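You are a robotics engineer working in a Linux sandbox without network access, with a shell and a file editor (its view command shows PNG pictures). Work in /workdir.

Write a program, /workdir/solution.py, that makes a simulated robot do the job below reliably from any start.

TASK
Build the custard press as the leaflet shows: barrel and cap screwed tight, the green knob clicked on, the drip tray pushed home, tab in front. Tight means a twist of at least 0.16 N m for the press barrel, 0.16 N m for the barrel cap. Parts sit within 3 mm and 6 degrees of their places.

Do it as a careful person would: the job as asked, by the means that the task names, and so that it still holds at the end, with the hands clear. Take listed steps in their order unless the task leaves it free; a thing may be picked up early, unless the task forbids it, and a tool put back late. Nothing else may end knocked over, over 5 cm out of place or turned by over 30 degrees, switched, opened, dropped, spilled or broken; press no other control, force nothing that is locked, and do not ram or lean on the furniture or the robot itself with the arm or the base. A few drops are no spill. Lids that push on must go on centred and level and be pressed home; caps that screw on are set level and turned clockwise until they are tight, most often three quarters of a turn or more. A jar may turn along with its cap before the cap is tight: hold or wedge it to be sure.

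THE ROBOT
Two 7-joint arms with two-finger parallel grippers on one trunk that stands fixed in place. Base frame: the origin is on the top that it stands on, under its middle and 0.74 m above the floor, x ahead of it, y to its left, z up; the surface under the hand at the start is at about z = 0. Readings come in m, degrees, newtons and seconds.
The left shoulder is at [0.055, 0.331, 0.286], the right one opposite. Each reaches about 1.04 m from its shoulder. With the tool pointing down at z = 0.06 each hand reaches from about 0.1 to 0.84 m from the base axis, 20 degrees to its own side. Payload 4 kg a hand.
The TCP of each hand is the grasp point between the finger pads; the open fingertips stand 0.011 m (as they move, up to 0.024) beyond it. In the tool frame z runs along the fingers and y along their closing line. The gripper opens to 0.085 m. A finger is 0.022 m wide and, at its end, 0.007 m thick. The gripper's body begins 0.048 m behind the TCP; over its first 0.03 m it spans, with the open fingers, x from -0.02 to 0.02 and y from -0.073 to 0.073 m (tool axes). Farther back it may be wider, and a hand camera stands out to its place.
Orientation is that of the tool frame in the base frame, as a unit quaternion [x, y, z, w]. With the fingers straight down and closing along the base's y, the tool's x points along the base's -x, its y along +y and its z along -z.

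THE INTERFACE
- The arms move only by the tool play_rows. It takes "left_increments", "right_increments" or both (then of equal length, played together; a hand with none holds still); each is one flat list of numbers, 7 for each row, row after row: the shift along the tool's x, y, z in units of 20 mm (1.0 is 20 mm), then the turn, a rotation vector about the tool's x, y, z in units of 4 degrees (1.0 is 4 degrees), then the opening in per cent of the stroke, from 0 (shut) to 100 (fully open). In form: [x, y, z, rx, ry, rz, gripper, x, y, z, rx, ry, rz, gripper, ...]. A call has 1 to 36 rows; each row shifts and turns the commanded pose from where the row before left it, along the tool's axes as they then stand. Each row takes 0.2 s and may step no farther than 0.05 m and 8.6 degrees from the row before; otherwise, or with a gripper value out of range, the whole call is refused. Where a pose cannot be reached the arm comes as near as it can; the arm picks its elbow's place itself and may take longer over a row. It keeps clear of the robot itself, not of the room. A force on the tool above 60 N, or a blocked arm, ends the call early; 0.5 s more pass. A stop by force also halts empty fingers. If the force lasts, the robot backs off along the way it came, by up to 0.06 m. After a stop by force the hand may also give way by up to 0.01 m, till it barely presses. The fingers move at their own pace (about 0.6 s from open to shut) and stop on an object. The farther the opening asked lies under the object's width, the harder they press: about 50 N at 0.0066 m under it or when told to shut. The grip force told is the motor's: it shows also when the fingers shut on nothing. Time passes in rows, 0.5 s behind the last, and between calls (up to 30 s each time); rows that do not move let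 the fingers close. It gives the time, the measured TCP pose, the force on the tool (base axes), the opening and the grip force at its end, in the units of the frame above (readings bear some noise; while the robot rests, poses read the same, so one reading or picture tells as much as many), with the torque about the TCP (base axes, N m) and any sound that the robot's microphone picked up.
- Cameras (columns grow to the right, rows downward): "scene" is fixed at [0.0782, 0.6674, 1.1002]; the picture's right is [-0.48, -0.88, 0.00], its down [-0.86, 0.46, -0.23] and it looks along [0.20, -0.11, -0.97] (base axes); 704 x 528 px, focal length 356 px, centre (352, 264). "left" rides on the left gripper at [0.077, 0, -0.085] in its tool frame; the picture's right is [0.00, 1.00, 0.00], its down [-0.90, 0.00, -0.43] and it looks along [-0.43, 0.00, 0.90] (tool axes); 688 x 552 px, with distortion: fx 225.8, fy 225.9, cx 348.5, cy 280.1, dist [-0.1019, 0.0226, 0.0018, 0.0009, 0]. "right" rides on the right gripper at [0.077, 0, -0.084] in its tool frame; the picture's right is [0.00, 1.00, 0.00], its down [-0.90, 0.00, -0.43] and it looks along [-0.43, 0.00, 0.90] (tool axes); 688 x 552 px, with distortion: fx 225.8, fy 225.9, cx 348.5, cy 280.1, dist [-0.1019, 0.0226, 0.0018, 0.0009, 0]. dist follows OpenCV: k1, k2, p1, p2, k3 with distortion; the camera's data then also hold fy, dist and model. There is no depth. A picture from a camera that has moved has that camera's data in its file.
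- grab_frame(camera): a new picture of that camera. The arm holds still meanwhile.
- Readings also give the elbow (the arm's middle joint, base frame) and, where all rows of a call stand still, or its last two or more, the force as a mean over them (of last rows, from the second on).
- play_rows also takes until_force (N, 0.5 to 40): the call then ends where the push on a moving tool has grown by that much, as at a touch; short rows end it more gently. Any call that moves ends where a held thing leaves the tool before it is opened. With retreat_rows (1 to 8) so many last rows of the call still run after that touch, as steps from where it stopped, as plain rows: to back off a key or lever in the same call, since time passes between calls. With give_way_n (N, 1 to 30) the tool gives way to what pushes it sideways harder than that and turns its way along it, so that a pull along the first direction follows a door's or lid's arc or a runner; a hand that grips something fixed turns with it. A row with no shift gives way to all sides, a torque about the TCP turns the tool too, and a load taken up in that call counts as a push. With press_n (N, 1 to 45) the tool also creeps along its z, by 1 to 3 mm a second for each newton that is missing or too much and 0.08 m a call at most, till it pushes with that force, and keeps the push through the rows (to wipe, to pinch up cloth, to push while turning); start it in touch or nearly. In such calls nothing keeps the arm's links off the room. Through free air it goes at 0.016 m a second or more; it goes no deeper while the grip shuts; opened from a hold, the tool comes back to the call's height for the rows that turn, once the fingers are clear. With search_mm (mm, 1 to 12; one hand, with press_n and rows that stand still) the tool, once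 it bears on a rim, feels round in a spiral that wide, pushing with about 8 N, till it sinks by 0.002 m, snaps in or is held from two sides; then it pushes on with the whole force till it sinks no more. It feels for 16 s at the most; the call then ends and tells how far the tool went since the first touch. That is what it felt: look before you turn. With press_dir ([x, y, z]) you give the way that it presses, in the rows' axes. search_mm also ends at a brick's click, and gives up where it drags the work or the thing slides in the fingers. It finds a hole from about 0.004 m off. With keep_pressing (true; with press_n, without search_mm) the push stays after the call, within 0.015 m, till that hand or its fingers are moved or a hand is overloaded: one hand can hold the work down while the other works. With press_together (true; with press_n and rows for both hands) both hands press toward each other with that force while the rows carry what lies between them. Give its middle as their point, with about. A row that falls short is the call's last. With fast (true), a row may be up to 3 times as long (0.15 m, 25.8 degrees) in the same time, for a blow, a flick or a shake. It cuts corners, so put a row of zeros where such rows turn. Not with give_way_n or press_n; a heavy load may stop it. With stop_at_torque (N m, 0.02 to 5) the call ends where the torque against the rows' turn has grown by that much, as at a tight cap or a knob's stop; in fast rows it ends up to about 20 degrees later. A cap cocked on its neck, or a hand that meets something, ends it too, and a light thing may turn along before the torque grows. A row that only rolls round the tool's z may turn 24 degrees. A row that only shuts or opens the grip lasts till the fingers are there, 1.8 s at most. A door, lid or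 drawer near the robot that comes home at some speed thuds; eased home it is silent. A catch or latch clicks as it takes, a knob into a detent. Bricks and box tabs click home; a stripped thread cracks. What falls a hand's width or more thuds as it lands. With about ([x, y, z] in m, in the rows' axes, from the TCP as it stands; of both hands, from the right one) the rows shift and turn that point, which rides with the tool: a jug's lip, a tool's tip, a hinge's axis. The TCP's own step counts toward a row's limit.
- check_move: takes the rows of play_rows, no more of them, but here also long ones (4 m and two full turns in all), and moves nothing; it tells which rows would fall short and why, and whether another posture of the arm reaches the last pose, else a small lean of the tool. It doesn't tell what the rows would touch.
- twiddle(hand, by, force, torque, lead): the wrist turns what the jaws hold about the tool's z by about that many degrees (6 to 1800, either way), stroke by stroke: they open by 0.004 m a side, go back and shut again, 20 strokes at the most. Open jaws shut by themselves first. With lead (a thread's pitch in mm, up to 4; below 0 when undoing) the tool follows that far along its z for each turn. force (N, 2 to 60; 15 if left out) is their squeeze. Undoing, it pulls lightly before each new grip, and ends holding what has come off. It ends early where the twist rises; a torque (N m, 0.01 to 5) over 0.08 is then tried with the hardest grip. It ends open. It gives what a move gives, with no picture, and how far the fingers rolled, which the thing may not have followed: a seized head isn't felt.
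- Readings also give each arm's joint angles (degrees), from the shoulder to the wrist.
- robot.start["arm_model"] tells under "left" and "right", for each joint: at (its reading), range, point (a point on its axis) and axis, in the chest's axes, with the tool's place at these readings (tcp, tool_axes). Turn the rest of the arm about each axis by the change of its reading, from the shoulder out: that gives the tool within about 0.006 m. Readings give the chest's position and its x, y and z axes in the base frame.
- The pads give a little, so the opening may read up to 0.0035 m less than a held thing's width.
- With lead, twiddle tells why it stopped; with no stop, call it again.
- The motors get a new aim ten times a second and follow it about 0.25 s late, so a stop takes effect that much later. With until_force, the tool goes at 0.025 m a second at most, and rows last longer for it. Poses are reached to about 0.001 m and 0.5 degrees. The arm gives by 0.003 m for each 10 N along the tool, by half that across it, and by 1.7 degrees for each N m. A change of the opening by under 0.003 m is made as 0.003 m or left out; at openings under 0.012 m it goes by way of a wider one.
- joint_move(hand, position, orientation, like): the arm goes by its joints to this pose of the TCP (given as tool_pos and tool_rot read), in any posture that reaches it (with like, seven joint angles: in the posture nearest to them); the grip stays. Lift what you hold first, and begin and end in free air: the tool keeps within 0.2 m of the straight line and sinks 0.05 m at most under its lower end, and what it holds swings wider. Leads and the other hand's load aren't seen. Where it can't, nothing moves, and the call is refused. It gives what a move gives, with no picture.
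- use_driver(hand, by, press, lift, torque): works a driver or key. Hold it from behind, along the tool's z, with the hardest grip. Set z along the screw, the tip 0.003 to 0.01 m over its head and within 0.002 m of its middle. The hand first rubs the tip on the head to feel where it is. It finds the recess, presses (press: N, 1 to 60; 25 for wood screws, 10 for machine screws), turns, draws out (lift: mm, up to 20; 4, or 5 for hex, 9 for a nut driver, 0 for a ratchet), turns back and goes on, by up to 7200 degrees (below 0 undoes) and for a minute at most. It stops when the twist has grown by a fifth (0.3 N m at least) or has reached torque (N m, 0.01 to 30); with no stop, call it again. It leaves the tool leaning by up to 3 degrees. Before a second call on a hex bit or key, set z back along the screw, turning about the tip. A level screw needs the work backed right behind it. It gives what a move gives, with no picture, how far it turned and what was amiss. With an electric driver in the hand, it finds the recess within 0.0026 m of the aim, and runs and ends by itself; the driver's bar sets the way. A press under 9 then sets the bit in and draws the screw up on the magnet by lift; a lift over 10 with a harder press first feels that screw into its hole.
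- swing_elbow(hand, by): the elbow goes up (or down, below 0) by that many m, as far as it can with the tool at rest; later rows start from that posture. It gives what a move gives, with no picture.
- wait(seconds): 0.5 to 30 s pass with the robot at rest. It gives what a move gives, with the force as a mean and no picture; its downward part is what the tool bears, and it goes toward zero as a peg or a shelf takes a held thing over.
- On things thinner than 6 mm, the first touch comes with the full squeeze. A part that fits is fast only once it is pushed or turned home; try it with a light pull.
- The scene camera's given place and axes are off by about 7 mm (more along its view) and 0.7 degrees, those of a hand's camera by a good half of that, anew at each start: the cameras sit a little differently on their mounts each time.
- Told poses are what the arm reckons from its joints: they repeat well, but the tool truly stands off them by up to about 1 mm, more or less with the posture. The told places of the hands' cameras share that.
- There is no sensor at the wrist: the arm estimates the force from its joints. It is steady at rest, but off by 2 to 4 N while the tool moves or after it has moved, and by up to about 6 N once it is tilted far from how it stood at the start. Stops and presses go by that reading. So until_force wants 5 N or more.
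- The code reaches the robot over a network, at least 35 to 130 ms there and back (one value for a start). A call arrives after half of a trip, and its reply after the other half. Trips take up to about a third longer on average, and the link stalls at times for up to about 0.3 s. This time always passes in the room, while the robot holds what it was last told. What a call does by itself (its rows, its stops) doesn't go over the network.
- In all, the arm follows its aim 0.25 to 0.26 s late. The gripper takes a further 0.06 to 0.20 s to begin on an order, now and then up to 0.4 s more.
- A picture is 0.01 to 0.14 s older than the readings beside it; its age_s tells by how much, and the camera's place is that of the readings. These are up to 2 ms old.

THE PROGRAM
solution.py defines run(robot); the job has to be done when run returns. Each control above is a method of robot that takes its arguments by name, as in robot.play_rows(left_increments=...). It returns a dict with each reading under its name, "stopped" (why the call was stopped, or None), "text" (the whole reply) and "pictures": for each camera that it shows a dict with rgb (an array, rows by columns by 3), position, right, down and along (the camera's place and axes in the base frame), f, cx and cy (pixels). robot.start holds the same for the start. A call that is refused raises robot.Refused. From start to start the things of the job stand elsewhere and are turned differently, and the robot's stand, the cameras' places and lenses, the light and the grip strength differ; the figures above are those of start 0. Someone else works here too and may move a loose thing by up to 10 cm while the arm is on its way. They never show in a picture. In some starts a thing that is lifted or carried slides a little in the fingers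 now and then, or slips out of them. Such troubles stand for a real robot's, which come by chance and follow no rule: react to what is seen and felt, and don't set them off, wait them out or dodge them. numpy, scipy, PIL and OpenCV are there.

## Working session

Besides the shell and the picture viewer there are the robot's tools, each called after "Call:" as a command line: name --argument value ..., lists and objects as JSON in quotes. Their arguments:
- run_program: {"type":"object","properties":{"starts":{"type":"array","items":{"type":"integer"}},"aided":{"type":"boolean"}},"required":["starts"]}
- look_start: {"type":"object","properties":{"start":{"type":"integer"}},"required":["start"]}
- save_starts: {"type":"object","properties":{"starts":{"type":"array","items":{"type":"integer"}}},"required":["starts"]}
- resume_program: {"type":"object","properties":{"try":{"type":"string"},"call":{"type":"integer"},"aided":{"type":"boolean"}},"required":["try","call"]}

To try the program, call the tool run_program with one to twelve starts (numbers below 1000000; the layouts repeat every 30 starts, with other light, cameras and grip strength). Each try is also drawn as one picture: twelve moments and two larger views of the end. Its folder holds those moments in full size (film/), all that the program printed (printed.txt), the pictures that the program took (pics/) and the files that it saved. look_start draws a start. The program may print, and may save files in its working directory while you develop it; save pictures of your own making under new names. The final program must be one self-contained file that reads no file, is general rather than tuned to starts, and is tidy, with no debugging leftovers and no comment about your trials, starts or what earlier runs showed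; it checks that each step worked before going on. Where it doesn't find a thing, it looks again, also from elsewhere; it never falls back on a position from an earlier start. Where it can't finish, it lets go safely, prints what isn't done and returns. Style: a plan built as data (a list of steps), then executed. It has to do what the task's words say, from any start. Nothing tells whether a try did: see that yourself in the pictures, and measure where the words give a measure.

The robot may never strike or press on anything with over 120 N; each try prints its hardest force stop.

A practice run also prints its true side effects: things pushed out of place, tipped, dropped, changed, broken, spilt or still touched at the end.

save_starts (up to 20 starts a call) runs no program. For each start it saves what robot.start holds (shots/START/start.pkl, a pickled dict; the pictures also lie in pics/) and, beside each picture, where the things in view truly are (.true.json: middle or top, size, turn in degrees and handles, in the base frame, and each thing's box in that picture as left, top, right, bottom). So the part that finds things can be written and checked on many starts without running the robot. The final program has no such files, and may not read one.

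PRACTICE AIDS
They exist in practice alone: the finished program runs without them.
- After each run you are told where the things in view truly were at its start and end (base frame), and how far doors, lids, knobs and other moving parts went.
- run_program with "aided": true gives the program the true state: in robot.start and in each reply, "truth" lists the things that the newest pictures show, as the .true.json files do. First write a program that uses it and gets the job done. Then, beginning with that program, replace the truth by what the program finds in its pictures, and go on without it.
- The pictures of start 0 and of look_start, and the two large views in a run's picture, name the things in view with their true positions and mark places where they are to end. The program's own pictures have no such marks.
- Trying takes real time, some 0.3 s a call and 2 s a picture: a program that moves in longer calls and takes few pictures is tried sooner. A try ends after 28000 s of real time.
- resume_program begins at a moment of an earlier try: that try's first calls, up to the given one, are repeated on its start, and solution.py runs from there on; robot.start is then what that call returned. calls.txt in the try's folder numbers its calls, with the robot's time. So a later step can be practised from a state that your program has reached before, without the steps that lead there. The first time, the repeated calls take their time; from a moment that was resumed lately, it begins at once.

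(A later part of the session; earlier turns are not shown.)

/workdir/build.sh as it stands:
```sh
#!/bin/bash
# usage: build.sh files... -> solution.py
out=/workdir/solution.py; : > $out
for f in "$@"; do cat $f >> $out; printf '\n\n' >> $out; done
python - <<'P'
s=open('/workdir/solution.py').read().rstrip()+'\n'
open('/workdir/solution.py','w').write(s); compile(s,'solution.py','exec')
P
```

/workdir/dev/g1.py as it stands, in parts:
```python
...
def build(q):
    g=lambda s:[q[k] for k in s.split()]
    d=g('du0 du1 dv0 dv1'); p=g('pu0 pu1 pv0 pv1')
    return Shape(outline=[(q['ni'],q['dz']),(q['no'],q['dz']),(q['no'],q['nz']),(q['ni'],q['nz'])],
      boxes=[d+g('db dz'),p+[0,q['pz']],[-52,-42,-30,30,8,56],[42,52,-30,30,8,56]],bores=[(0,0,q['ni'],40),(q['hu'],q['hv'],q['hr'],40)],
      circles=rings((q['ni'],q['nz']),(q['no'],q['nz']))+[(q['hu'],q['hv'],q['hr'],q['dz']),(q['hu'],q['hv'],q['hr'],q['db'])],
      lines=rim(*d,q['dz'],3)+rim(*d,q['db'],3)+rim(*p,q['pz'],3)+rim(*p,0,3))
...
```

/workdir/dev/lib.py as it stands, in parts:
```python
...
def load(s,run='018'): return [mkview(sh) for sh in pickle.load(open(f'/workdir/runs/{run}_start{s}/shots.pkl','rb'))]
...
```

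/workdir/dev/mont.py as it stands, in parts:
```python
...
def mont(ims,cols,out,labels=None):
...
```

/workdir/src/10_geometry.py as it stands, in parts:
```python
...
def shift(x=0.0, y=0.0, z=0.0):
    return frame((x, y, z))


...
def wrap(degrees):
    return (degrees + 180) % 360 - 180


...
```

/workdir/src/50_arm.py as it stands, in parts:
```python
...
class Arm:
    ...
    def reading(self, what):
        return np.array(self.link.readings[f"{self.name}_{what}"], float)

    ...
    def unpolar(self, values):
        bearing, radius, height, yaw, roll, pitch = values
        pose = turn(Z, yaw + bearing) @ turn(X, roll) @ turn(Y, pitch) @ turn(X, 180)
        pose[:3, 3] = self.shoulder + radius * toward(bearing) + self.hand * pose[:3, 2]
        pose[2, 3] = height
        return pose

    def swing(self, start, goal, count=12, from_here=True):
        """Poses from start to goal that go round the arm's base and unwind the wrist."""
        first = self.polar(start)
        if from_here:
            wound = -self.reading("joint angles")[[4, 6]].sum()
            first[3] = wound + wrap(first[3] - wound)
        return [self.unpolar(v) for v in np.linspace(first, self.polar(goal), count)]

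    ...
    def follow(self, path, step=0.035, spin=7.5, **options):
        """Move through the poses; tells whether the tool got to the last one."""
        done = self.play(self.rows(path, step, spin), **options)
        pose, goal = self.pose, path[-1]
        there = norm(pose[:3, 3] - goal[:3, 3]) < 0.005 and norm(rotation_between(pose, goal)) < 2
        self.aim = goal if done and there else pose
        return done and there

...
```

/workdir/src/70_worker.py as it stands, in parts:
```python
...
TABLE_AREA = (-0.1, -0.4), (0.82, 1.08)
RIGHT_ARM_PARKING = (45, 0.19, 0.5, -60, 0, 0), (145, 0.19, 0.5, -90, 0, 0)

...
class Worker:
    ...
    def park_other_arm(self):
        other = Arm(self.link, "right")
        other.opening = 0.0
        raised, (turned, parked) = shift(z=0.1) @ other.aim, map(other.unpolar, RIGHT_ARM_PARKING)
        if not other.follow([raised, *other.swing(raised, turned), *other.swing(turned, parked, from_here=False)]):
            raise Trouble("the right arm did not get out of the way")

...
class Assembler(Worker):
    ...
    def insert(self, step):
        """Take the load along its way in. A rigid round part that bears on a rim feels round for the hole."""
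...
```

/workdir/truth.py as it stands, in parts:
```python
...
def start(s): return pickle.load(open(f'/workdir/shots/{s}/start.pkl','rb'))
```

Call:
run_program --starts '[0,3]'

```text
start 0: the program ran to its end; ended at 28 s after 20 calls; force stops 0; side effects: none; picture: runs/019_start0/film.png
truly, at the start (base frame, m): press stand middle [0.395, 0.535, 0.037], turned -104.0 degrees; steel nozzle middle [0.162, 0.883, 0.018], turned 28.0 degrees; blue nozzle middle [0.085, 0.781, 0.018], turned 164.0 degrees; seal ring middle [0.235, 0.815, 0.046], turned 90.0 degrees; press piston middle [0.275, 0.342, 0.062], turned 84.0 degrees; portion collar middle [0.26, 0.427, 0.01], turned -109.0 degrees; drip tray middle [0.201, 0.604, 0.018], turned 114.0 degrees; press barrel middle [0.171, 0.352, 0.028], turned 68.0 degrees; barrel cap middle [0.435, 0.705, 0.009], turned 97.0 degrees; palm knob middle [0.4, 0.841, 0.016], turned 64.0 degrees; brown egg middle [0.314, -0.016, 0.036], turned 90.0 degrees; lifting knob middle [0.32, 0.08, 0.018], turned 90.0 degrees; long sleeve middle [0.255, 0.06, 0.03], turned 90.0 degrees; brown egg middle [0.246, -0.016, 0.036], turned 90.0 degrees; brown egg middle [0.314, -0.084, 0.036], turned 90.0 degrees; short sleeve middle [0.255, 0.123, 0.015], turned 90.0 degrees
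truly, at the end (base frame, m): press stand middle [0.395, 0.535, 0.037], turned -104.0 degrees; steel nozzle middle [0.162, 0.883, 0.018], turned 28.0 degrees; blue nozzle middle [0.085, 0.781, 0.018], turned 164.0 degrees; seal ring middle [0.235, 0.815, 0.046], turned 90.0 degrees; press piston middle [0.275, 0.342, 0.062], turned 84.0 degrees; portion collar middle [0.26, 0.427, 0.01], turned -109.0 degrees; drip tray middle [0.201, 0.604, 0.018], turned 114.0 degrees; press barrel middle [0.171, 0.352, 0.028], turned 68.0 degrees; barrel cap middle [0.435, 0.705, 0.009], turned 97.0 degrees; palm knob middle [0.4, 0.841, 0.016], turned 64.0 degrees; brown egg middle [0.246, -0.084, 0.036], turned 90.0 degrees; brown egg middle [0.314, -0.084, 0.036], turned 90.0 degrees; brown egg middle [0.246, -0.016, 0.036], turned 90.0 degrees; brown egg middle [0.314, -0.016, 0.036], turned 90.0 degrees
Trouble: the right arm did not get out of the way.
Trouble: the right arm did not get out of the way.
Trouble: the right arm did not get out of the way.
Trouble: the right arm did not get out of the way.
Trouble: the right arm did not get out of the way.
Trouble: the right arm did not get out of the way.
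Not done: drip tray pushed home; steel nozzle in the neck; blue nozzle in the spare hole; seal ring on the nozzle; barrel screwed tight; piston in the barrel; cap screwed tight; collar on the rod; knob clicked on.

start 3: the program ran to its end; ended at 28 s after 20 calls; force stops 0; side effects: none; picture: runs/019_start3/film.png
truly, at the start (base frame, m): press stand middle [0.277, 0.597, 0.037], turned -90.0 degrees; steel nozzle middle [0.419, 0.866, 0.018], turned -2.0 degrees; blue nozzle middle [0.126, 0.56, 0.018], turned 11.0 degrees; seal ring middle [0.127, 0.776, 0.046], turned 97.0 degrees; press piston middle [0.451, 0.439, 0.062], turned 0.0 degrees; portion collar middle [0.394, 0.551, 0.01], turned -138.0 degrees; drip tray middle [0.241, 0.435, 0.018], turned -56.0 degrees; press barrel middle [0.308, 0.32, 0.048], turned 103.0 degrees; barrel cap middle [0.419, 0.691, 0.009], turned 74.0 degrees; palm knob middle [0.41, 0.797, 0.016], turned 99.0 degrees; nozzle holder middle [0.127, 0.776, 0.023], turned -83.0 degrees; brown egg middle [0.314, -0.016, 0.036], turned 90.0 degrees; lifting knob middle [0.32, 0.08, 0.018], turned 90.0 degrees; long sleeve middle [0.255, 0.06, 0.03], turned 90.0 degrees; brown egg middle [0.246, -0.016, 0.036], turned 90.0 degrees; brown egg middle [0.314, -0.084, 0.036], turned 90.0 degrees
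truly, at the end (base frame, m): press stand middle [0.277, 0.597, 0.037], turned -90.0 degrees; steel nozzle middle [0.419, 0.866, 0.018], turned -2.0 degrees; blue nozzle middle [0.126, 0.56, 0.018], turned 11.0 degrees; seal ring middle [0.127, 0.776, 0.046], turned 97.0 degrees; press piston middle [0.451, 0.439, 0.062], turned 0.0 degrees; portion collar middle [0.394, 0.551, 0.01], turned -138.0 degrees; drip tray middle [0.241, 0.435, 0.018], turned -56.0 degrees; press barrel middle [0.308, 0.32, 0.048], turned 103.0 degrees; barrel cap middle [0.419, 0.691, 0.009], turned 74.0 degrees; palm knob middle [0.41, 0.797, 0.016], turned 99.0 degrees; nozzle holder middle [0.127, 0.776, 0.023], turned -83.0 degrees; brown egg middle [0.246, -0.084, 0.036], turned 90.0 degrees; brown egg middle [0.314, -0.084, 0.036], turned 90.0 degrees; brown egg middle [0.246, -0.016, 0.036], turned 90.0 degrees; brown egg middle [0.314, -0.016, 0.036], turned 90.0 degrees
Trouble: the right arm did not get out of the way.
Trouble: the right arm did not get out of the way.
Trouble: the right arm did not get out of the way.
Trouble: the right arm did not get out of the way.
Trouble: the right arm did not get out of the way.
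Trouble: the right arm did not get out of the way.
Not done: drip tray pushed home; steel nozzle in the neck; blue nozzle in the spare hole; seal ring on the nozzle; barrel screwed tight; piston in the barrel; cap screwed tight; collar on the rod; knob clicked on.
```

```bash
cd /workdir && cut -c1-420 runs/019_start0/log.txt; cat runs/019_start0/calls.txt | cut -c1-200 | head; grep -n -i "park" -A8 dev/*.py | head -50
```

```text
[1 p0 0s c1]    . play_rows {} ['right hand out of reach, approached as far as the arm can: row 17 (row 17: joint 6, 7 at its end (1 is at the shoulder); short by 0.013 m and 7.0 degrees)', "right joints allow a turn about the tool's z of: [360.0, 0.0]"] F [-0.1  0.1  0.1]
[2 p0 0s c1]    . play_rows {} ['right hand out of reach, approached as far as the arm can: row 1 (row 1: joint 6, 7 at its end (1 is at the shoulder); short by 0.007 m and 2.0 degrees)', "right joints allow a turn about the tool's z of: [360.0, 0.0]"] F [-0.1 -0.1  0. ]
[2 p0 6s c1]  recover 
[5 p0 9s c1]    . play_rows {} ['right hand out of reach, approached as far as the arm can: row 1 (row 1: joint 6, 7 at its end (1 is at the shoulder); short by 0.01 m and 0.0 degrees)', "right joints allow a turn about the tool's z of: [360.0, 0.0]"] F [ 1.   1.  -1.4]
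[5 p0 9s c1]  recover 
[8 p0 13s c1]    . play_rows {} ['right hand out of reach, approached as far as the arm can: row 1 (row 1: joint 6, 7 at its end (1 is at the shoulder); short by 0.01 m and 0.0 degrees)', "right joints allow a turn about the tool's z of: [360.0, 0.0]"] F [-0.2  0.7 -1. ]
[8 p0 13s c1]  recover 
[11 p0 17s c1]    . play_rows {} ['right hand out of reach, approached as far as the arm can: row 1 (row 1: joint 6, 7 at its end (1 is at the shoulder); short by 0.01 m and 0.0 degrees)', "right joints allow a turn about the tool's z of: [360.0, 0.0]"] F [ 0.6 -0.4  0.3]
[11 p0 17s c1]  recover 
[13 p0 19s c1]     . play_rows {} ['left hand out of reach, approached as far as the arm can: row 4 (row 4: joint 6 at its end (1 is at the shoulder); short by 0.005 m and 0.0 degrees)'] F [-0.7  1.7 -1.5]
[14 p0 20s c1]    . play_rows {} ['right hand out of reach, approached as far as the arm can: row 1 (row 1: joint 6, 7 at its end (1 is at the shoulder); short by 0.01 m and 0.0 degrees)', "right joints allow a turn about the tool's z of: [360.0, 0.0]"] F [-0.4  1.7 -1.8]
[14 p0 20s c1]  recover 
[16 p0 22s c1]     . play_rows {} ['left hand out of reach, approached as far as the arm can: row 2 (row 2: joint 6 at its end (1 is at the shoulder); short by 0.008 m and 0.0 degrees)'] F [0.6 1.4 0.3]
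[17 p0 23s c1]    . play_rows {} ['right hand out of reach, approached as far as the arm can: row 1 (row 1: joint 6, 7 at its end (1 is at the shoulder); short by 0.01 m and 0.0 degrees)', "right joints allow a turn about the tool's z of: [360.0, 0.0]"] F [0.2 1.7 0.1]
[17 p0 23s c1]  recover 
[19 p0 25s c1]     . play_rows {} ['left hand out of reach, approached as far as the arm can: row 2 (row 2: joint 6 at its end (1 is at the shoulder); short by 0.01 m and 0.0 degrees)'] F [ 0.5  1.7 -1.3]
1 4.8 s play_rows
2 5.6 s play_rows
3 6.5 s play_rows
4 8.6 s play_rows
5 9.4 s play_rows
6 10.2 s play_rows
7 12.2 s play_rows
8 13.1 s play_rows
9 13.9 s play_rows
10 16.1 s play_rows
dev/e7.py:2:    m=M(robot); L,W,P=m.L,m.W,m.P; m.park()
dev/e7.py-3-    for az in (90,58,26,-6,-38,-70):
dev/e7.py-4-        g=L.unpolar([az,0.22,0.31,0,0,-12]); L.follow(L.swing(L.aim,g)); m.snap('survey')
dev/e7.py-5-    c=carry(W[STAND],(0.02,-0.02,0.05)); b=heading(c-L.shoulder)
dev/e7.py-6-    for rel,d,sl in ((120,.22,(-.25,.2)),(45,.32,(0,-.35)),(-45,.22,(-.3,-.2)),(-120,.3,(0.1,.35)),(0,.24,(-.1,0))):
dev/e7.py-7-        T,cost=P.viewpoints(c,d,slant=sl)
dev/e7.py-8-        if not len(T): m.log('none',rel); continue
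dev/e7.py-9-        g=T[np.argmin(cost+np.array([abs(wrap(heading(t[:3,0])-b-rel))/40 for t in T]))]; m.go(g); m.snap('calib'); m.log(L.polar(g))
--
dev/m0.py:27:    def park(s):
dev/m0.py-28-        R=s.R; a=R.unpolar([45,0.19,0.5,-60,0,0]); R.opening=0.0
dev/m0.py:29:        R.follow([shift(z=0.1)@R.aim]+R.swing(shift(z=0.1)@R.aim,a)+R.swing(a,R.unpolar([145,0.19,0.5,-90,0,0]))); s.log('park',R.reading('joint angles'),R.pose[:3,3])
dev/m0.py-30-    def go(s,goal,load=None):
dev/m0.py-31-        ok=s.L.follow(s.P.route(s.L.aim,goal,s.L.opening if not load else s.L.width,load))
dev/m0.py-32-        if not ok: s.log('go failed',s.link.readings['stopped'],(s.L.pose-goal)[:3,3])
dev/m0.py-33-    def settle(s,goal,n=3):
dev/m0.py-34-        L=s.L
dev/m0.py-35-        for i in range(n):
dev/m0.py-36-            err=inv(L.pose)@goal
dev/m0.py-37-            if norm(err[:3,3])<0.0002: break
--
dev/m1.py:2:    m=M(robot); L,W,P=m.L,m.W,m.P; m.park(); S=W[STAND]
dev/m1.py-3-    # tray
dev/m1.py-4-    T=S@shift(0,-.025,.0115); way=P.transfers(TRAY,[T])[0]; held=m.pick(TRAY,way); g=way[1].pose
dev/m1.py-5-    m.log('grip',way[1].width,g[:3,2])
dev/m1.py-6-    m.go(S@shift(0,-.08,.05)@g,(TRAY,held)); L.follow([S@shift(0,-.08,.025)@g,S@shift(0,-.06,.016)@g],step=0.01); m.settle(S@shift(0,-.06,.016)@g); m.snap('tray in front')
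dev/m1.py-7-    L.follow([shift(z=-.0045)@L.aim],step=0.002,until_force=6); m.st('tray down',g)
dev/m1.py-8-    L.follow([frame(S[:3,1]*.035)@L.aim],step=0.004,until_force=6); m.st('tray in',g)
dev/m1.py-9-    L.set_opening(way[1].width+.008); L.follow([L.aim@shift(z=-.05)]); m.snap('tray released'); L.opening=0
dev/m1.py-10-    pushes=np.array([S@pointing_down((0,-.044,.032),yaw,0)@shift(x=-.011*np.sin(np.radians(yaw)),z=-fingertip(0)) for yaw in (90,270)])
```

```bash
cd /workdir && grep -h park runs/01[4-8]*/log.txt | cut -c1-250 | head -20; cat runs/018_start0/calls.txt | head -5; python - <<'P'
import pickle,numpy as np
np.set_printoptions(precision=3,suppress=True,linewidth=170)
for s in range(0,30,3):
    d=pickle.load(open(f'shots/{s}/start.pkl','rb'))
    print(s,d['right_tool_pos'],d['right_joint angles'],d['left_tool_pos'],d['left_joint angles'])
print(d['arm_model']['right'])
P
```

```text
[2] 6 park [  -2.1   36.3 -111.5   71.1   38.5  117.1  175.8] [ 0.28 -0.07  0.47]
[2] 6 park [  -3.8   38.8 -116.1   75.5   39.7  117.1  175.5] [ 0.28 -0.09  0.46]
[2] 5 park [  -9.2   34.2 -113.3   72.3   35.7  117.4  175.6] [ 0.28 -0.1   0.48]
[2] 6 park [  -7.4   41.1 -121.6   80.9   39.3  117.   175.8] [ 0.27 -0.11  0.45]
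[2] 6 park [  -6.2   41.9 -121.6   81.1   39.9  117.2  175.9] [ 0.27 -0.1   0.44]
[2] 5 park [   0.1   32.8 -104.    66.1   36.7  117.3  175.6] [ 0.29 -0.07  0.48]
[2] 6 park [  -5.5   37.5 -115.3   74.4   38.2  117.5  175.6] [ 0.28 -0.09  0.46]
[2] 6 park [  -4.4   37.7 -114.7   74.2   38.7  117.3  175.8] [ 0.28 -0.09  0.46]
[2] 6 park [  -3.1   38.6 -115.5   74.9   39.7  117.2  175.6] [ 0.28 -0.08  0.46]
[2] 5 park [  -3.    35.2 -110.2   70.3   37.7  117.3  175.7] [ 0.28 -0.08  0.47]
[1] 6 park [  -7.3   37.5 -113.    81.9   37.4  109.8  174.5] [ 0.27 -0.08  0.43]
[2] 5 park [   0.9   41.1 -110.1   70.6   44.4  117.5  175.4] [ 0.32 -0.06  0.45]
1 4.8 s play_rows
2 5.7 s play_rows
3 9.3 s play_rows
4 9.4 s grab_frame
5 11.5 s play_rows
0 [0.3695, 0.0723, 0.3409] [56.4, 27.2, 7.4, 64.6, -3.4, 88.4, 130.3] [0.0626, 0.6771, 0.333] [-82.1, 5.1, 8.6, 96.4, -0.8, 78.6, -89.2]
3 [0.3729, 0.0466, 0.3331] [53.3, 24.6, 5.4, 70.0, -2.3, 85.4, 131.7] [0.2082, 0.782, 0.2707] [-56.4, 25.1, 24.1, 82.7, -10.4, 74.3, -98.7]
6 [0.3753, 0.0292, 0.3527] [49.8, 22.8, 2.0, 69.3, -0.9, 87.8, 132.1] [0.4538, 0.4675, 0.2832] [8.1, 18.0, 37.2, 92.7, -11.2, 73.2, -148.9]
9 [0.3725, 0.055, 0.2763] [50.8, 26.9, 0.0, 77.0, 0.0, 76.1, 129.1] [0.3559, 0.5407, 0.3401] [-14.3, 7.2, 24.7, 93.2, -3.1, 80.3, -140.5]
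12 [0.4535, 0.0802, 0.3074] [45.4, 37.1, -1.6, 53.7, 1.0, 89.1, 133.3] [0.0625, 0.6765, 0.3241] [-86.2, 5.4, 4.0, 97.7, -0.4, 76.9, -89.7]
15 [0.3735, 0.0448, 0.2734] [50.7, 26.1, 1.1, 78.8, -0.5, 75.2, 130.5] [0.4061, 0.5678, 0.3033] [-15.3, 16.3, 26.0, 89.3, -7.3, 76.1, -137.8]
18 [0.3706, 0.0674, 0.3019] [52.8, 27.4, 1.6, 71.4, -0.7, 81.2, 128.6] [0.4987, 0.5231, 0.2624] [0.7, 28.0, 39.0, 83.4, -17.9, 74.8, -140.4]
21 [0.3737, 0.0451, 0.2725] [50.3, 26.1, 0.5, 79.0, -0.2, 74.9, 130.3] [0.39, 0.4911, 0.3097] [7.0, 9.5, 39.5, 97.5, -6.2, 75.2, -146.3]
24 [0.3759, 0.0122, 0.2864] [46.8, 22.5, -0.4, 81.9, 0.1, 75.5, 132.8] [0.4822, 0.4613, 0.2883] [0.5, 19.9, 25.4, 87.1, -8.6, 74.8, -154.2]
27 [0.4522, 0.0842, 0.2576] [46.8, 38.2, 0.9, 60.9, -0.6, 81.0, 133.8] [0.3963, 0.458, 0.3006] [32.4, 12.6, 65.7, 100.5, -11.9, 74.5, -144.0]
{'at': [46.84, 38.17, 0.87, 60.86, -0.57, 80.98, 133.84], 'range': [[-175.0, 175.0], [-126.0, 126.0], [-175.0, 175.0], [2.0, 145.0], [-175.0, 175.0], [-117.0, 117.0], [-175.0, 175.0]], 'point': [[0.06, -0.33, -0.1283], [0.0639, -0.3337, 0.0], [0.1575, -0.2432, 0.1654], [0.2419, -0.1439, 0.3308], [0.3801, 0.0087, 0.298], [0.4526, 0.0842, 0.2813], [0.4524, 0.0843, 0.1139]], 'axis': [[0.0, 0.0, 1.0], [-0.7294, 0.6841, 0.0], [-0.4228, -0.4508, -0.7861], [-0.7211, 0.6927, -0.0094], [-0.6852, -0.7112, 0.157], [-0.7201, 0.6939, 0.0004], [0.0004, -0.0002, 1.0]], 'slides': [False, False, False, False, False, False, False], 'tcp': [0.4523, 0.0843, -0.0282], 'tool_axes': [[-1.0, 0.0018, 0.0004], [0.0018, 1.0, 0.0002], [-0.0004, 0.0002, -1.0]]}
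```

View /workdir/runs/019_start0/film.png

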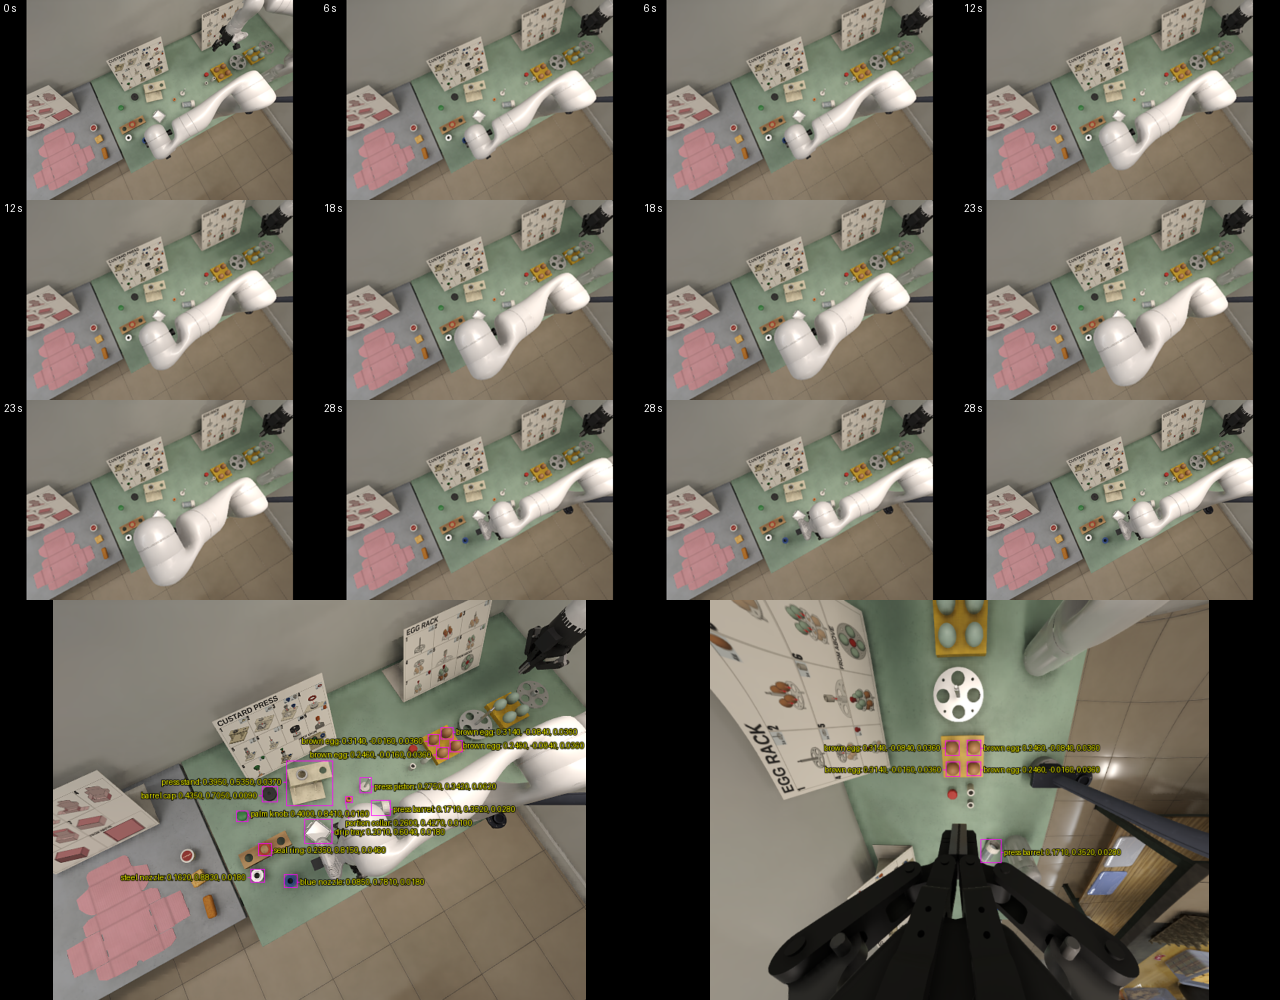

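```bash
cd /workdir && cat dev/mont.py && python - <<'P'
import sys,cv2,glob; sys.path.insert(0,'dev')
from mont import mont
ims=[cv2.imread(glob.glob(f'shots/{s}/pics/*scene.png')[0])[0:300,350:704] for s in range(30)]
mont(ims,6,'v/a.png',[str(s) for s in range(30)])
print(cv2.imread('v/a.png').shape)
P
```

```text
import cv2,sys,numpy as np
def mont(ims,cols,out,labels=None):
    h=max(i.shape[0] for i in ims); w=max(i.shape[1] for i in ims)
    rows=(len(ims)+cols-1)//cols; M=np.zeros((rows*h,cols*w,3),np.uint8)
    for k,i in enumerate(ims):
        i=i.copy()
        if labels: cv2.putText(i,str(labels[k]),(3,14),0,0.5,(0,0,255),1)
        M[k//cols*h:k//cols*h+i.shape[0],k%cols*w:k%cols*w+i.shape[1]]=i
    cv2.imwrite(out,M)
(1500, 2124, 3)
```

View /workdir/v/a.png

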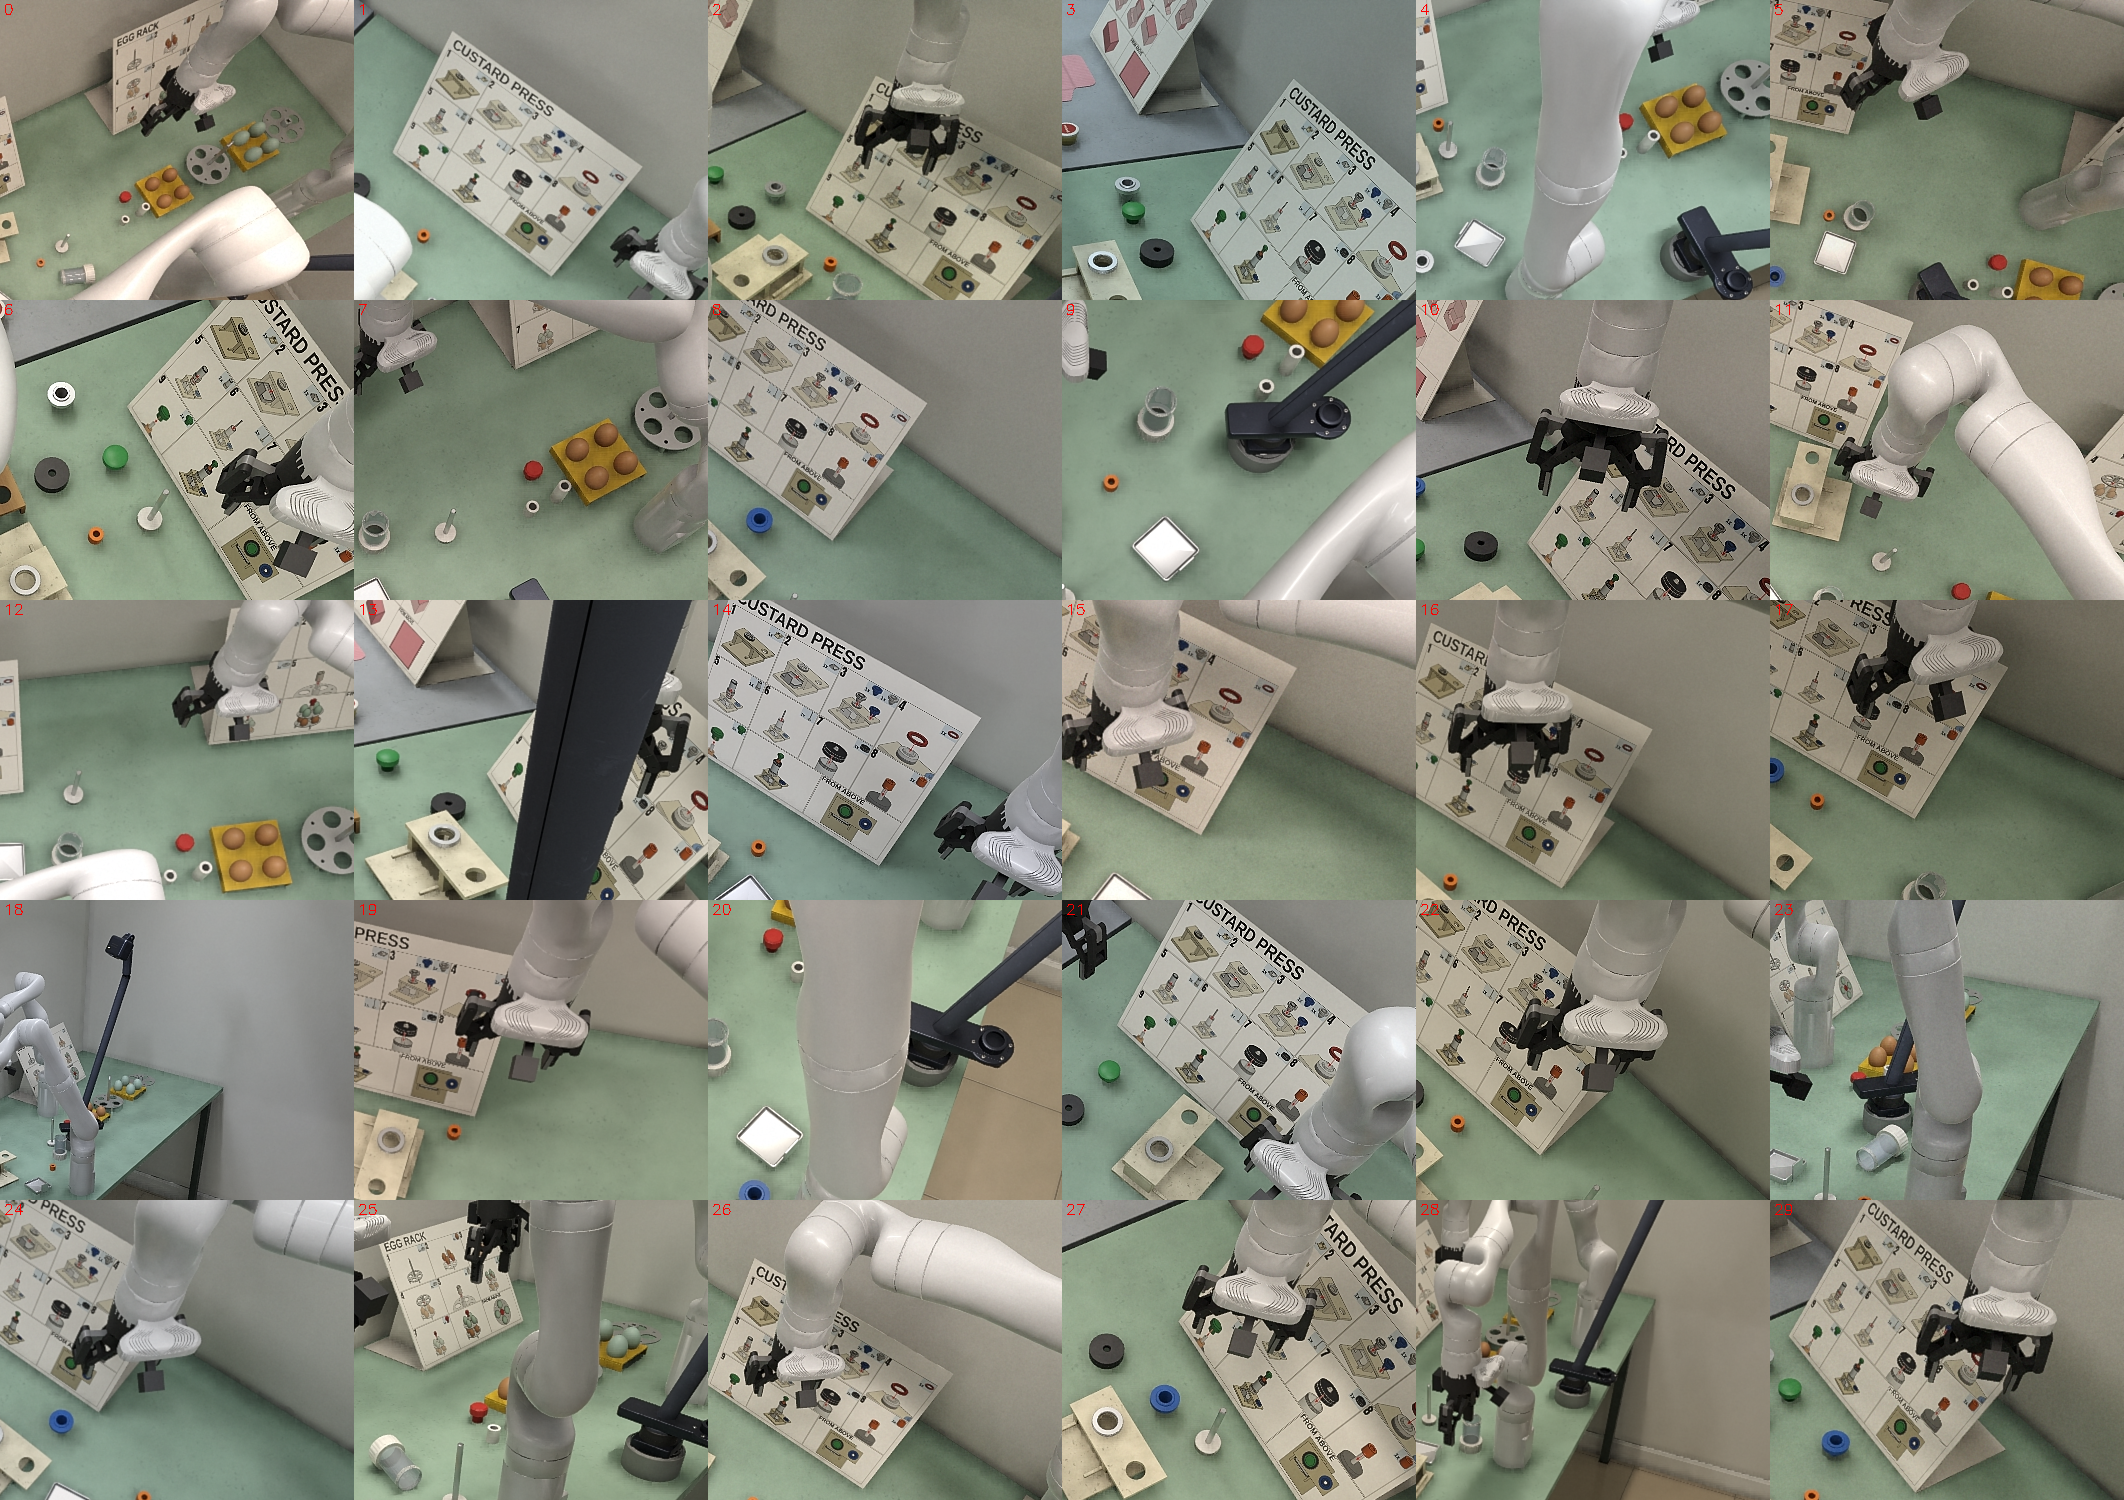

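```bash
cd /workdir && python - <<'P'
import re
p='src/70_worker.py'; s=open(p).read()
s=s.replace("RIGHT_ARM_PARKING = (45, 0.19, 0.5, -60, 0, 0), (145, 0.19, 0.5, -90, 0, 0)","RIGHT_ARM_PARKING = (0, 0.23, 0.38, 90, 0, 0)")
s=s.replace("""        raised, (turned, parked) = shift(z=0.1) @ other.aim, map(other.unpolar, RIGHT_ARM_PARKING)
        if not other.follow([raised, *other.swing(raised, turned), *other.swing(turned, parked, from_here=False)]):
""","""        raised = shift(z=0.35 - other.aim[2, 3]) @ other.aim
        if not other.follow(other.swing(raised, other.unpolar(RIGHT_ARM_PARKING))):
""")
open(p,'w').write(s)
p='src/50_arm.py'; s=open(p).read()
s=s.replace("""    def swing(self, start, goal, count=12, from_here=True):""","""    def swing(self, start, goal, count=12):""")
s=s.replace("""        if from_here:
            wound = -self.reading("joint angles")[[4, 6]].sum()
            first[3] = wound + wrap(first[3] - wound)
""","""        wound = self.reading("joint angles")[[4, 6]].sum() * (-1 if self.name == "left" else 1)
        first[3] = wound + wrap(first[3] - wound)
""")
open(p,'w').write(s)
P
cat > b.sh <<'E'
#!/bin/bash
cd /workdir; ./build.sh src/[1-8]0*.py dev/trace.py
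E
chmod +x b.sh; ./b.sh
```

```text
(no output)
```

Call:
run_program --starts '[0,3]'

```text
start 0: the program crashed; ended at 78 s after 33 calls; force stops 0; side effects: none; picture: runs/020_start0/film.png
truly, at the start (base frame, m): press stand middle [0.395, 0.535, 0.037], turned -104.0 degrees; steel nozzle middle [0.162, 0.883, 0.018], turned 28.0 degrees; blue nozzle middle [0.085, 0.781, 0.018], turned 164.0 degrees; seal ring middle [0.235, 0.815, 0.046], turned 90.0 degrees; press piston middle [0.275, 0.342, 0.062], turned 84.0 degrees; portion collar middle [0.26, 0.427, 0.01], turned -109.0 degrees; drip tray middle [0.201, 0.604, 0.018], turned 114.0 degrees; press barrel middle [0.171, 0.352, 0.028], turned 68.0 degrees; barrel cap middle [0.435, 0.705, 0.009], turned 97.0 degrees; palm knob middle [0.4, 0.841, 0.016], turned 64.0 degrees; brown egg middle [0.314, -0.016, 0.036], turned 90.0 degrees; lifting knob middle [0.32, 0.08, 0.018], turned 90.0 degrees; long sleeve middle [0.255, 0.06, 0.03], turned 90.0 degrees; brown egg middle [0.246, -0.016, 0.036], turned 90.0 degrees; brown egg middle [0.314, -0.084, 0.036], turned 90.0 degrees; short sleeve middle [0.255, 0.123, 0.015], turned 90.0 degrees
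truly, at the end (base frame, m): press stand middle [0.395, 0.535, 0.037], turned -104.0 degrees; steel nozzle middle [0.162, 0.883, 0.018], turned 28.0 degrees; blue nozzle middle [0.085, 0.781, 0.018], turned 164.0 degrees; seal ring middle [0.235, 0.815, 0.046], turned 90.0 degrees; press piston middle [0.275, 0.342, 0.062], turned 84.0 degrees; portion collar middle [0.26, 0.427, 0.01], turned -109.0 degrees; drip tray middle [0.201, 0.604, 0.018], turned 114.0 degrees; press barrel middle [0.171, 0.352, 0.028], turned 68.0 degrees; barrel cap middle [0.435, 0.705, 0.009], turned 97.0 degrees; palm knob middle [0.4, 0.841, 0.016], turned 64.0 degrees; nozzle holder middle [0.235, 0.815, 0.023], turned -90.0 degrees; brown egg middle [0.314, -0.084, 0.036], turned 90.0 degrees; brown egg middle [0.246, -0.084, 0.036], turned 90.0 degrees
Traceback (most recent call last):
  File "solution.py", line 1496, in run
    done = list(itertools.takewhile(lambda step: persist(worker, worker.assemble, step), PLAN))
  File "solution.py", line 1496, in <lambda>
    done = list(itertools.takewhile(lambda step: persist(worker, worker.assemble, step), PLAN))
                                                 ~~~~~~~^^^^^^^^^^^^^^^^^^^^^^^^^^^^^^^
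  File "solution.py", line 1485, in persist
    action(*arguments)
    ~~~~~~^^^^^^^^^^^^
  File "solution.py", line 1521, in g
    try: r = f(self, *a, **k)
             ~^^^^^^^^^^^^^^^
  File "solution.py", line 1416, in assemble
    self.find(part, hints=[self.place(step.seat), self.place(step.way[-1])])
    ~~~~~~~~~^^^^^^^^^^^^^^^^^^^^^^^^^^^^^^^^^^^^^^^^^^^^^^^^^^^^^^^^^^^^^^^
  File "solution.py", line 1521, in g
    try: r = f(self, *a, **k)
             ~^^^^^^^^^^^^^^^
  File "solution.py", line 1137, in find
    if self.locate(part, views, point, hints):
       ~~~~~~~~~~~^^^^^^^^^^^^^^^^^^^^^^^^^^^
  File "solution.py", line 1521, in g
    try: r = f(self, *a, **k)
             ~^^^^^^^^^^^^^^^
  File "solution.py", line 1105, in locate
    for pose in [*hints] + [sighting.pose] * (sighting.quality > 0):
                           ~~~~~~~~~~~~~~~~^~~~~~~~~~~~~~~~~~~~~~~~
TypeError: can't multiply sequence by non-int of type 'numpy.bool'

start 3: the program crashed; ended at 84 s after 34 calls; force stops 0; side effects: none; picture: runs/020_start3/film.png
truly, at the start (base frame, m): press stand middle [0.277, 0.597, 0.037], turned -90.0 degrees; steel nozzle middle [0.419, 0.866, 0.018], turned -2.0 degrees; blue nozzle middle [0.126, 0.56, 0.018], turned 11.0 degrees; seal ring middle [0.127, 0.776, 0.046], turned 97.0 degrees; press piston middle [0.451, 0.439, 0.062], turned 0.0 degrees; portion collar middle [0.394, 0.551, 0.01], turned -138.0 degrees; drip tray middle [0.241, 0.435, 0.018], turned -56.0 degrees; press barrel middle [0.308, 0.32, 0.048], turned 103.0 degrees; barrel cap middle [0.419, 0.691, 0.009], turned 74.0 degrees; palm knob middle [0.41, 0.797, 0.016], turned 99.0 degrees; nozzle holder middle [0.127, 0.776, 0.023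], turned -83.0 degrees; brown egg middle [0.314, -0.016, 0.036], turned 90.0 degrees; lifting knob middle [0.32, 0.08, 0.018], turned 90.0 degrees; long sleeve middle [0.255, 0.06, 0.03], turned 90.0 degrees; brown egg middle [0.246, -0.016, 0.036], turned 90.0 degrees; brown egg middle [0.314, -0.084, 0.036], turned 90.0 degrees
truly, at the end (base frame, m): press stand middle [0.277, 0.597, 0.037], turned -90.0 degrees; steel nozzle middle [0.419, 0.866, 0.018], turned -2.0 degrees; blue nozzle middle [0.126, 0.56, 0.018], turned 11.0 degrees; seal ring middle [0.127, 0.776, 0.046], turned 97.0 degrees; press piston middle [0.451, 0.439, 0.062], turned 0.0 degrees; portion collar middle [0.394, 0.551, 0.01], turned -138.0 degrees; drip tray middle [0.241, 0.435, 0.018], turned -56.0 degrees; press barrel middle [0.308, 0.32, 0.048], turned 103.0 degrees; barrel cap middle [0.419, 0.691, 0.009], turned 74.0 degrees; palm knob middle [0.41, 0.797, 0.016], turned 99.0 degrees; nozzle holder middle [0.127, 0.776, 0.023], turned -83.0 degrees; custard pot middle [0.355, 1.09, 0.015], turned -90.0 degrees; small cracker sandwich middle [0.26, 1.09, 0.011], turned -85.0 degrees; custard press leaflet middle [0.618, 0.564, 0.133], turned -87.0 degrees; fried spring roll middle [0.145, 1.09, 0.012], turned -6.0 degrees; brown egg middle [0.314, -0.084, 0.036], turned 90.0 degrees
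truly, parts that move: pink snack box right inner wall turns from 90 (shut) to 0 (open) degrees: 0 at the start, 0 to 0 on the way, 0 at the end
Traceback (most recent call last):
  File "solution.py", line 1495, in run
    if persist(worker, worker.park_other_arm) and persist(worker, worker.take_stock):
                                                  ~~~~~~~^^^^^^^^^^^^^^^^^^^^^^^^^^^
  File "solution.py", line 1485, in persist
    action(*arguments)
    ~~~~~~^^^^^^^^^^^^
  File "solution.py", line 1521, in g
    try: r = f(self, *a, **k)
             ~^^^^^^^^^^^^^^^
  File "solution.py", line 1167, in take_stock
    self.find(part, [carry(sighting.pose, part.shape.middle) for sighting in sightings[:5]])
    ~~~~~~~~~^^^^^^^^^^^^^^^^^^^^^^^^^^^^^^^^^^^^^^^^^^^^^^^^^^^^^^^^^^^^^^^^^^^^^^^^^^^^^^^
  File "solution.py", line 1521, in g
    try: r = f(self, *a, **k)
             ~^^^^^^^^^^^^^^^
  File "solution.py", line 1137, in find
    if self.locate(part, views, point, hints):
       ~~~~~~~~~~~^^^^^^^^^^^^^^^^^^^^^^^^^^^
  File "solution.py", line 1521, in g
    try: r = f(self, *a, **k)
             ~^^^^^^^^^^^^^^^
  File "solution.py", line 1105, in locate
    for pose in [*hints] + [sighting.pose] * (sighting.quality > 0):
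                           ~~~~~~~~~~~~~~~~^~~~~~~~~~~~~~~~~~~~~~~~
TypeError: can't multiply sequence by non-int of type 'numpy.bool'
```

```bash
cd /workdir && cut -c1-260 runs/020_start0/log.txt; cut -c1-260 runs/020_start3/log.txt
```

```text
[1 p0 0s c1]    . play_rows {} ["right joints allow a turn about the tool's z of: [270.0, -160.0]"] F [0. 0. 0.]
[1 p0 4s c1]  take_stock 
[1 p0 4s c1]   survey 
[21 p10 29s c7]   calibrate  -> q 0.76 mount [-1.5 -1.2  0.7] [-5.2 -1.1  0.7] stand [426.3 553.9   0. ] tilt 0.0 yaw -105
[21 p10 29s c9]   sightings leaflet -> 0.19 [ 19.9 856.    0. ] tilt 0.0 yaw -90 | 0.13 [530.6 581.5   0. ] tilt 0.0 yaw 76 next [0.07, 0.0]
[21 p10 29s c10]   sightings ring holder -> 0.77 [234.9 814.9   0. ] tilt 0.0 yaw 90 | 0.10 [243.1 -14.3   0. ] tilt 0.0 yaw -93 next [0.08, 0.02]
[29 p14 57s c13]   sightings stand -> 0.66 [425.9 554.6   0. ] tilt 0.0 yaw -105 next []
[29 p14 57s c13]   locate stand -> True [425.9 554.6   0. ] tilt 0.0 yaw -105
[29 p14 57s c14]   calibrate  -> q 0.74 mount [-1.3 -2.   0.8] [-6.5 -1.4  0.3] stand [425.9 554.1   0. ] tilt 0.0 yaw -104
[29 p14 57s c14]   sightings seal ring -> 0.68 [234.5 814.6  43. ] tilt 0.0 yaw -0 | 0.23 [321.6  79.6   0. ] tilt 0.0 yaw -0 next [0.21, 0.01, 0.01]
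[29 p14 57s c15]   sightings blue nozzle -> 0.72 [ 85.  780.9   0. ] tilt 0.0 yaw -0 | 0.44 [ 78.8 809.2   6.8] tilt 58.0 yaw -79 next [0.31]
[29 p14 57s c15]   sightings knob -> 0.72 [400.1 839.9   0. ] tilt 0.0 yaw 0 | 0.52 [402.8 860.6  10.8] tilt 64.0 yaw -96 next [0.21]
[29 p14 57s c16]   sightings barrel cap -> 0.83 [434.8 704.8   0. ] tilt 0.0 yaw 0 | 0.47 [435.  705.   17.8] tilt 180.0 yaw -180 next [0.28, 0.08, 0.04]
[29 p14 57s c17]   sightings collar -> 0.63 [260.  426.7   0. ] tilt 0.0 yaw -0 | 0.25 [270.2 432.2  11.8] tilt 90.0 yaw -149 next [0.14, 0.13, 0.11]
[29 p14 57s c19]   sightings drip tray -> 0.61 [201.8 604.5   0. ] tilt 0.0 yaw 114 | 0.15 [160.3 342.5   0. ] tilt 0.0 yaw -17 next [0.11, 0.05]
[29 p14 57s c21]   sightings barrel -> 0.58 [152.6 306.8  32.2] tilt 95.0 yaw -113 | 0.23 [182.6 632.5  32.2] tilt 95.0 yaw 110 next [0.18, 0.11, 0.1]
[29 p14 57s c22]   sightings piston -> 0.76 [274.8 341.    0. ] tilt 0.0 yaw 0 | 0.30 [191.1 388.4  22.2] tilt 98.0 yaw 61 next [0.18, 0.17, 0.12]
[29 p14 57s c24]   sightings steel nozzle -> 0.75 [161.5 882.5   0. ] tilt 0.0 yaw -0 | 0.39 [157.9 912.4   6.8] tilt 58.0 yaw -83 next [0.24, 0.23, 0.22]
[29 p14 57s c24]  assemble drip tray
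[29 p14 57s c24]   find drip tray
[33 p16 78s c24]    confirm stand -> True q 0.67 moved [ 0.9 -0.1]
[33 p16 78s c25]    sightings drip tray -> 0.65 [199.  603.2   0. ] tilt 0.0 yaw 114 next []
[1 p0 0s c0]    . play_rows {} ["right joints allow a turn about the tool's z of: [270.0, -160.0]"] F [ 0.   0.  -0.1]
[1 p0 4s c0]  take_stock 
[1 p0 4s c0]   survey 
[21 p10 28s c7]   calibrate  -> q 0.78 mount [7.2 6.4 5.2] [-0.1 -0.2 -1.2] stand [301.7 623.7   0. ] tilt 0.0 yaw -90
[21 p10 28s c8]   sightings leaflet -> 0.12 [548.9 602.    0. ] tilt 0.0 yaw 76 | 0.11 [ 454.2 -101.3    0. ] tilt 0.0 yaw 99 next [0.0]
[21 p10 28s c9]   sightings ring holder -> 0.78 [126.4 776.9   0. ] tilt 0.0 yaw 96 | 0.13 [244.9 -10.1   0. ] tilt 0.0 yaw -0 next [0.1, 0.02]
[30 p14 58s c13]   sightings stand -> 0.52 [301.2 623.6   0. ] tilt 0.0 yaw -90 next []
[30 p14 58s c13]   locate stand -> True [301.2 623.6   0. ] tilt 0.0 yaw -90
[30 p14 58s c14]   calibrate  -> q 0.76 mount [7.3 4.6 5.6] [-2.9 -0.4 -1.4] stand [301.6 623.6   0. ] tilt 0.0 yaw -90
[30 p14 58s c15]   sightings seal ring -> 0.72 [126.1 776.4  43. ] tilt 0.0 yaw -0 | 0.22 [319.7  76.2   0. ] tilt 0.0 yaw -0 next [0.21, 0.01, 0.01]
[30 p14 58s c15]   sightings blue nozzle -> 0.76 [125.6 559.8   0. ] tilt 0.0 yaw 0 | 0.37 [125.1 557.2  36. ] tilt 180.0 yaw -180 next [0.36]
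[30 p14 58s c16]   sightings knob -> 0.78 [410.1 796.9   0. ] tilt 0.0 yaw 0 | 0.53 [413.4 819.7  10.8] tilt 64.0 yaw -98 next [0.25]
[30 p14 58s c17]   sightings barrel cap -> 0.86 [419.5 690.6   0. ] tilt 0.0 yaw 0 | 0.49 [419.7 690.8  17.8] tilt 180.0 yaw -180 next [0.49, 0.27, 0.23]
[30 p14 58s c18]   sightings collar -> 0.75 [393.7 550.7   0. ] tilt 0.0 yaw -0 | 0.24 [394.7 560.5  11.8] tilt 90.0 yaw -118 next [0.14, 0.12, 0.12]
[30 p14 58s c20]   sightings drip tray -> 0.60 [242.1 435.8   0. ] tilt 0.0 yaw -56 | 0.13 [546.1 734.5   0. ] tilt 0.0 yaw -175 next [0.11, 0.1]
[30 p14 58s c23]   sightings barrel -> 0.64 [307.6 319.9   0. ] tilt 0.0 yaw 0 | 0.22 [309.7 316.5  95. ] tilt 180.0 yaw 180 next [0.21, 0.16, 0.16]
[30 p14 58s c24]   sightings piston -> 0.77 [451.2 438.8   0. ] tilt 0.0 yaw -0 | 0.13 [270.5 480.9  22.2] tilt 98.0 yaw 22 next [0.13, 0.13, 0.13]
[30 p14 58s c28]   sightings steel nozzle -> 0.29 [420.9 873.6   0. ] tilt 0.0 yaw 0 | 0.25 [305.9 314.2   0. ] tilt 0.0 yaw 0 next [0.25, 0.24, 0.21]
[30 p14 58s c28]   find steel nozzle
[34 p16 84s c29]    sightings steel nozzle -> 0.73 [419.2 866.2   0. ] tilt 0.0 yaw -0 | 0.23 [393.9 880.9   6.8] tilt 58.0 yaw -33 next [0.22, 0.16, 0.13]
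```

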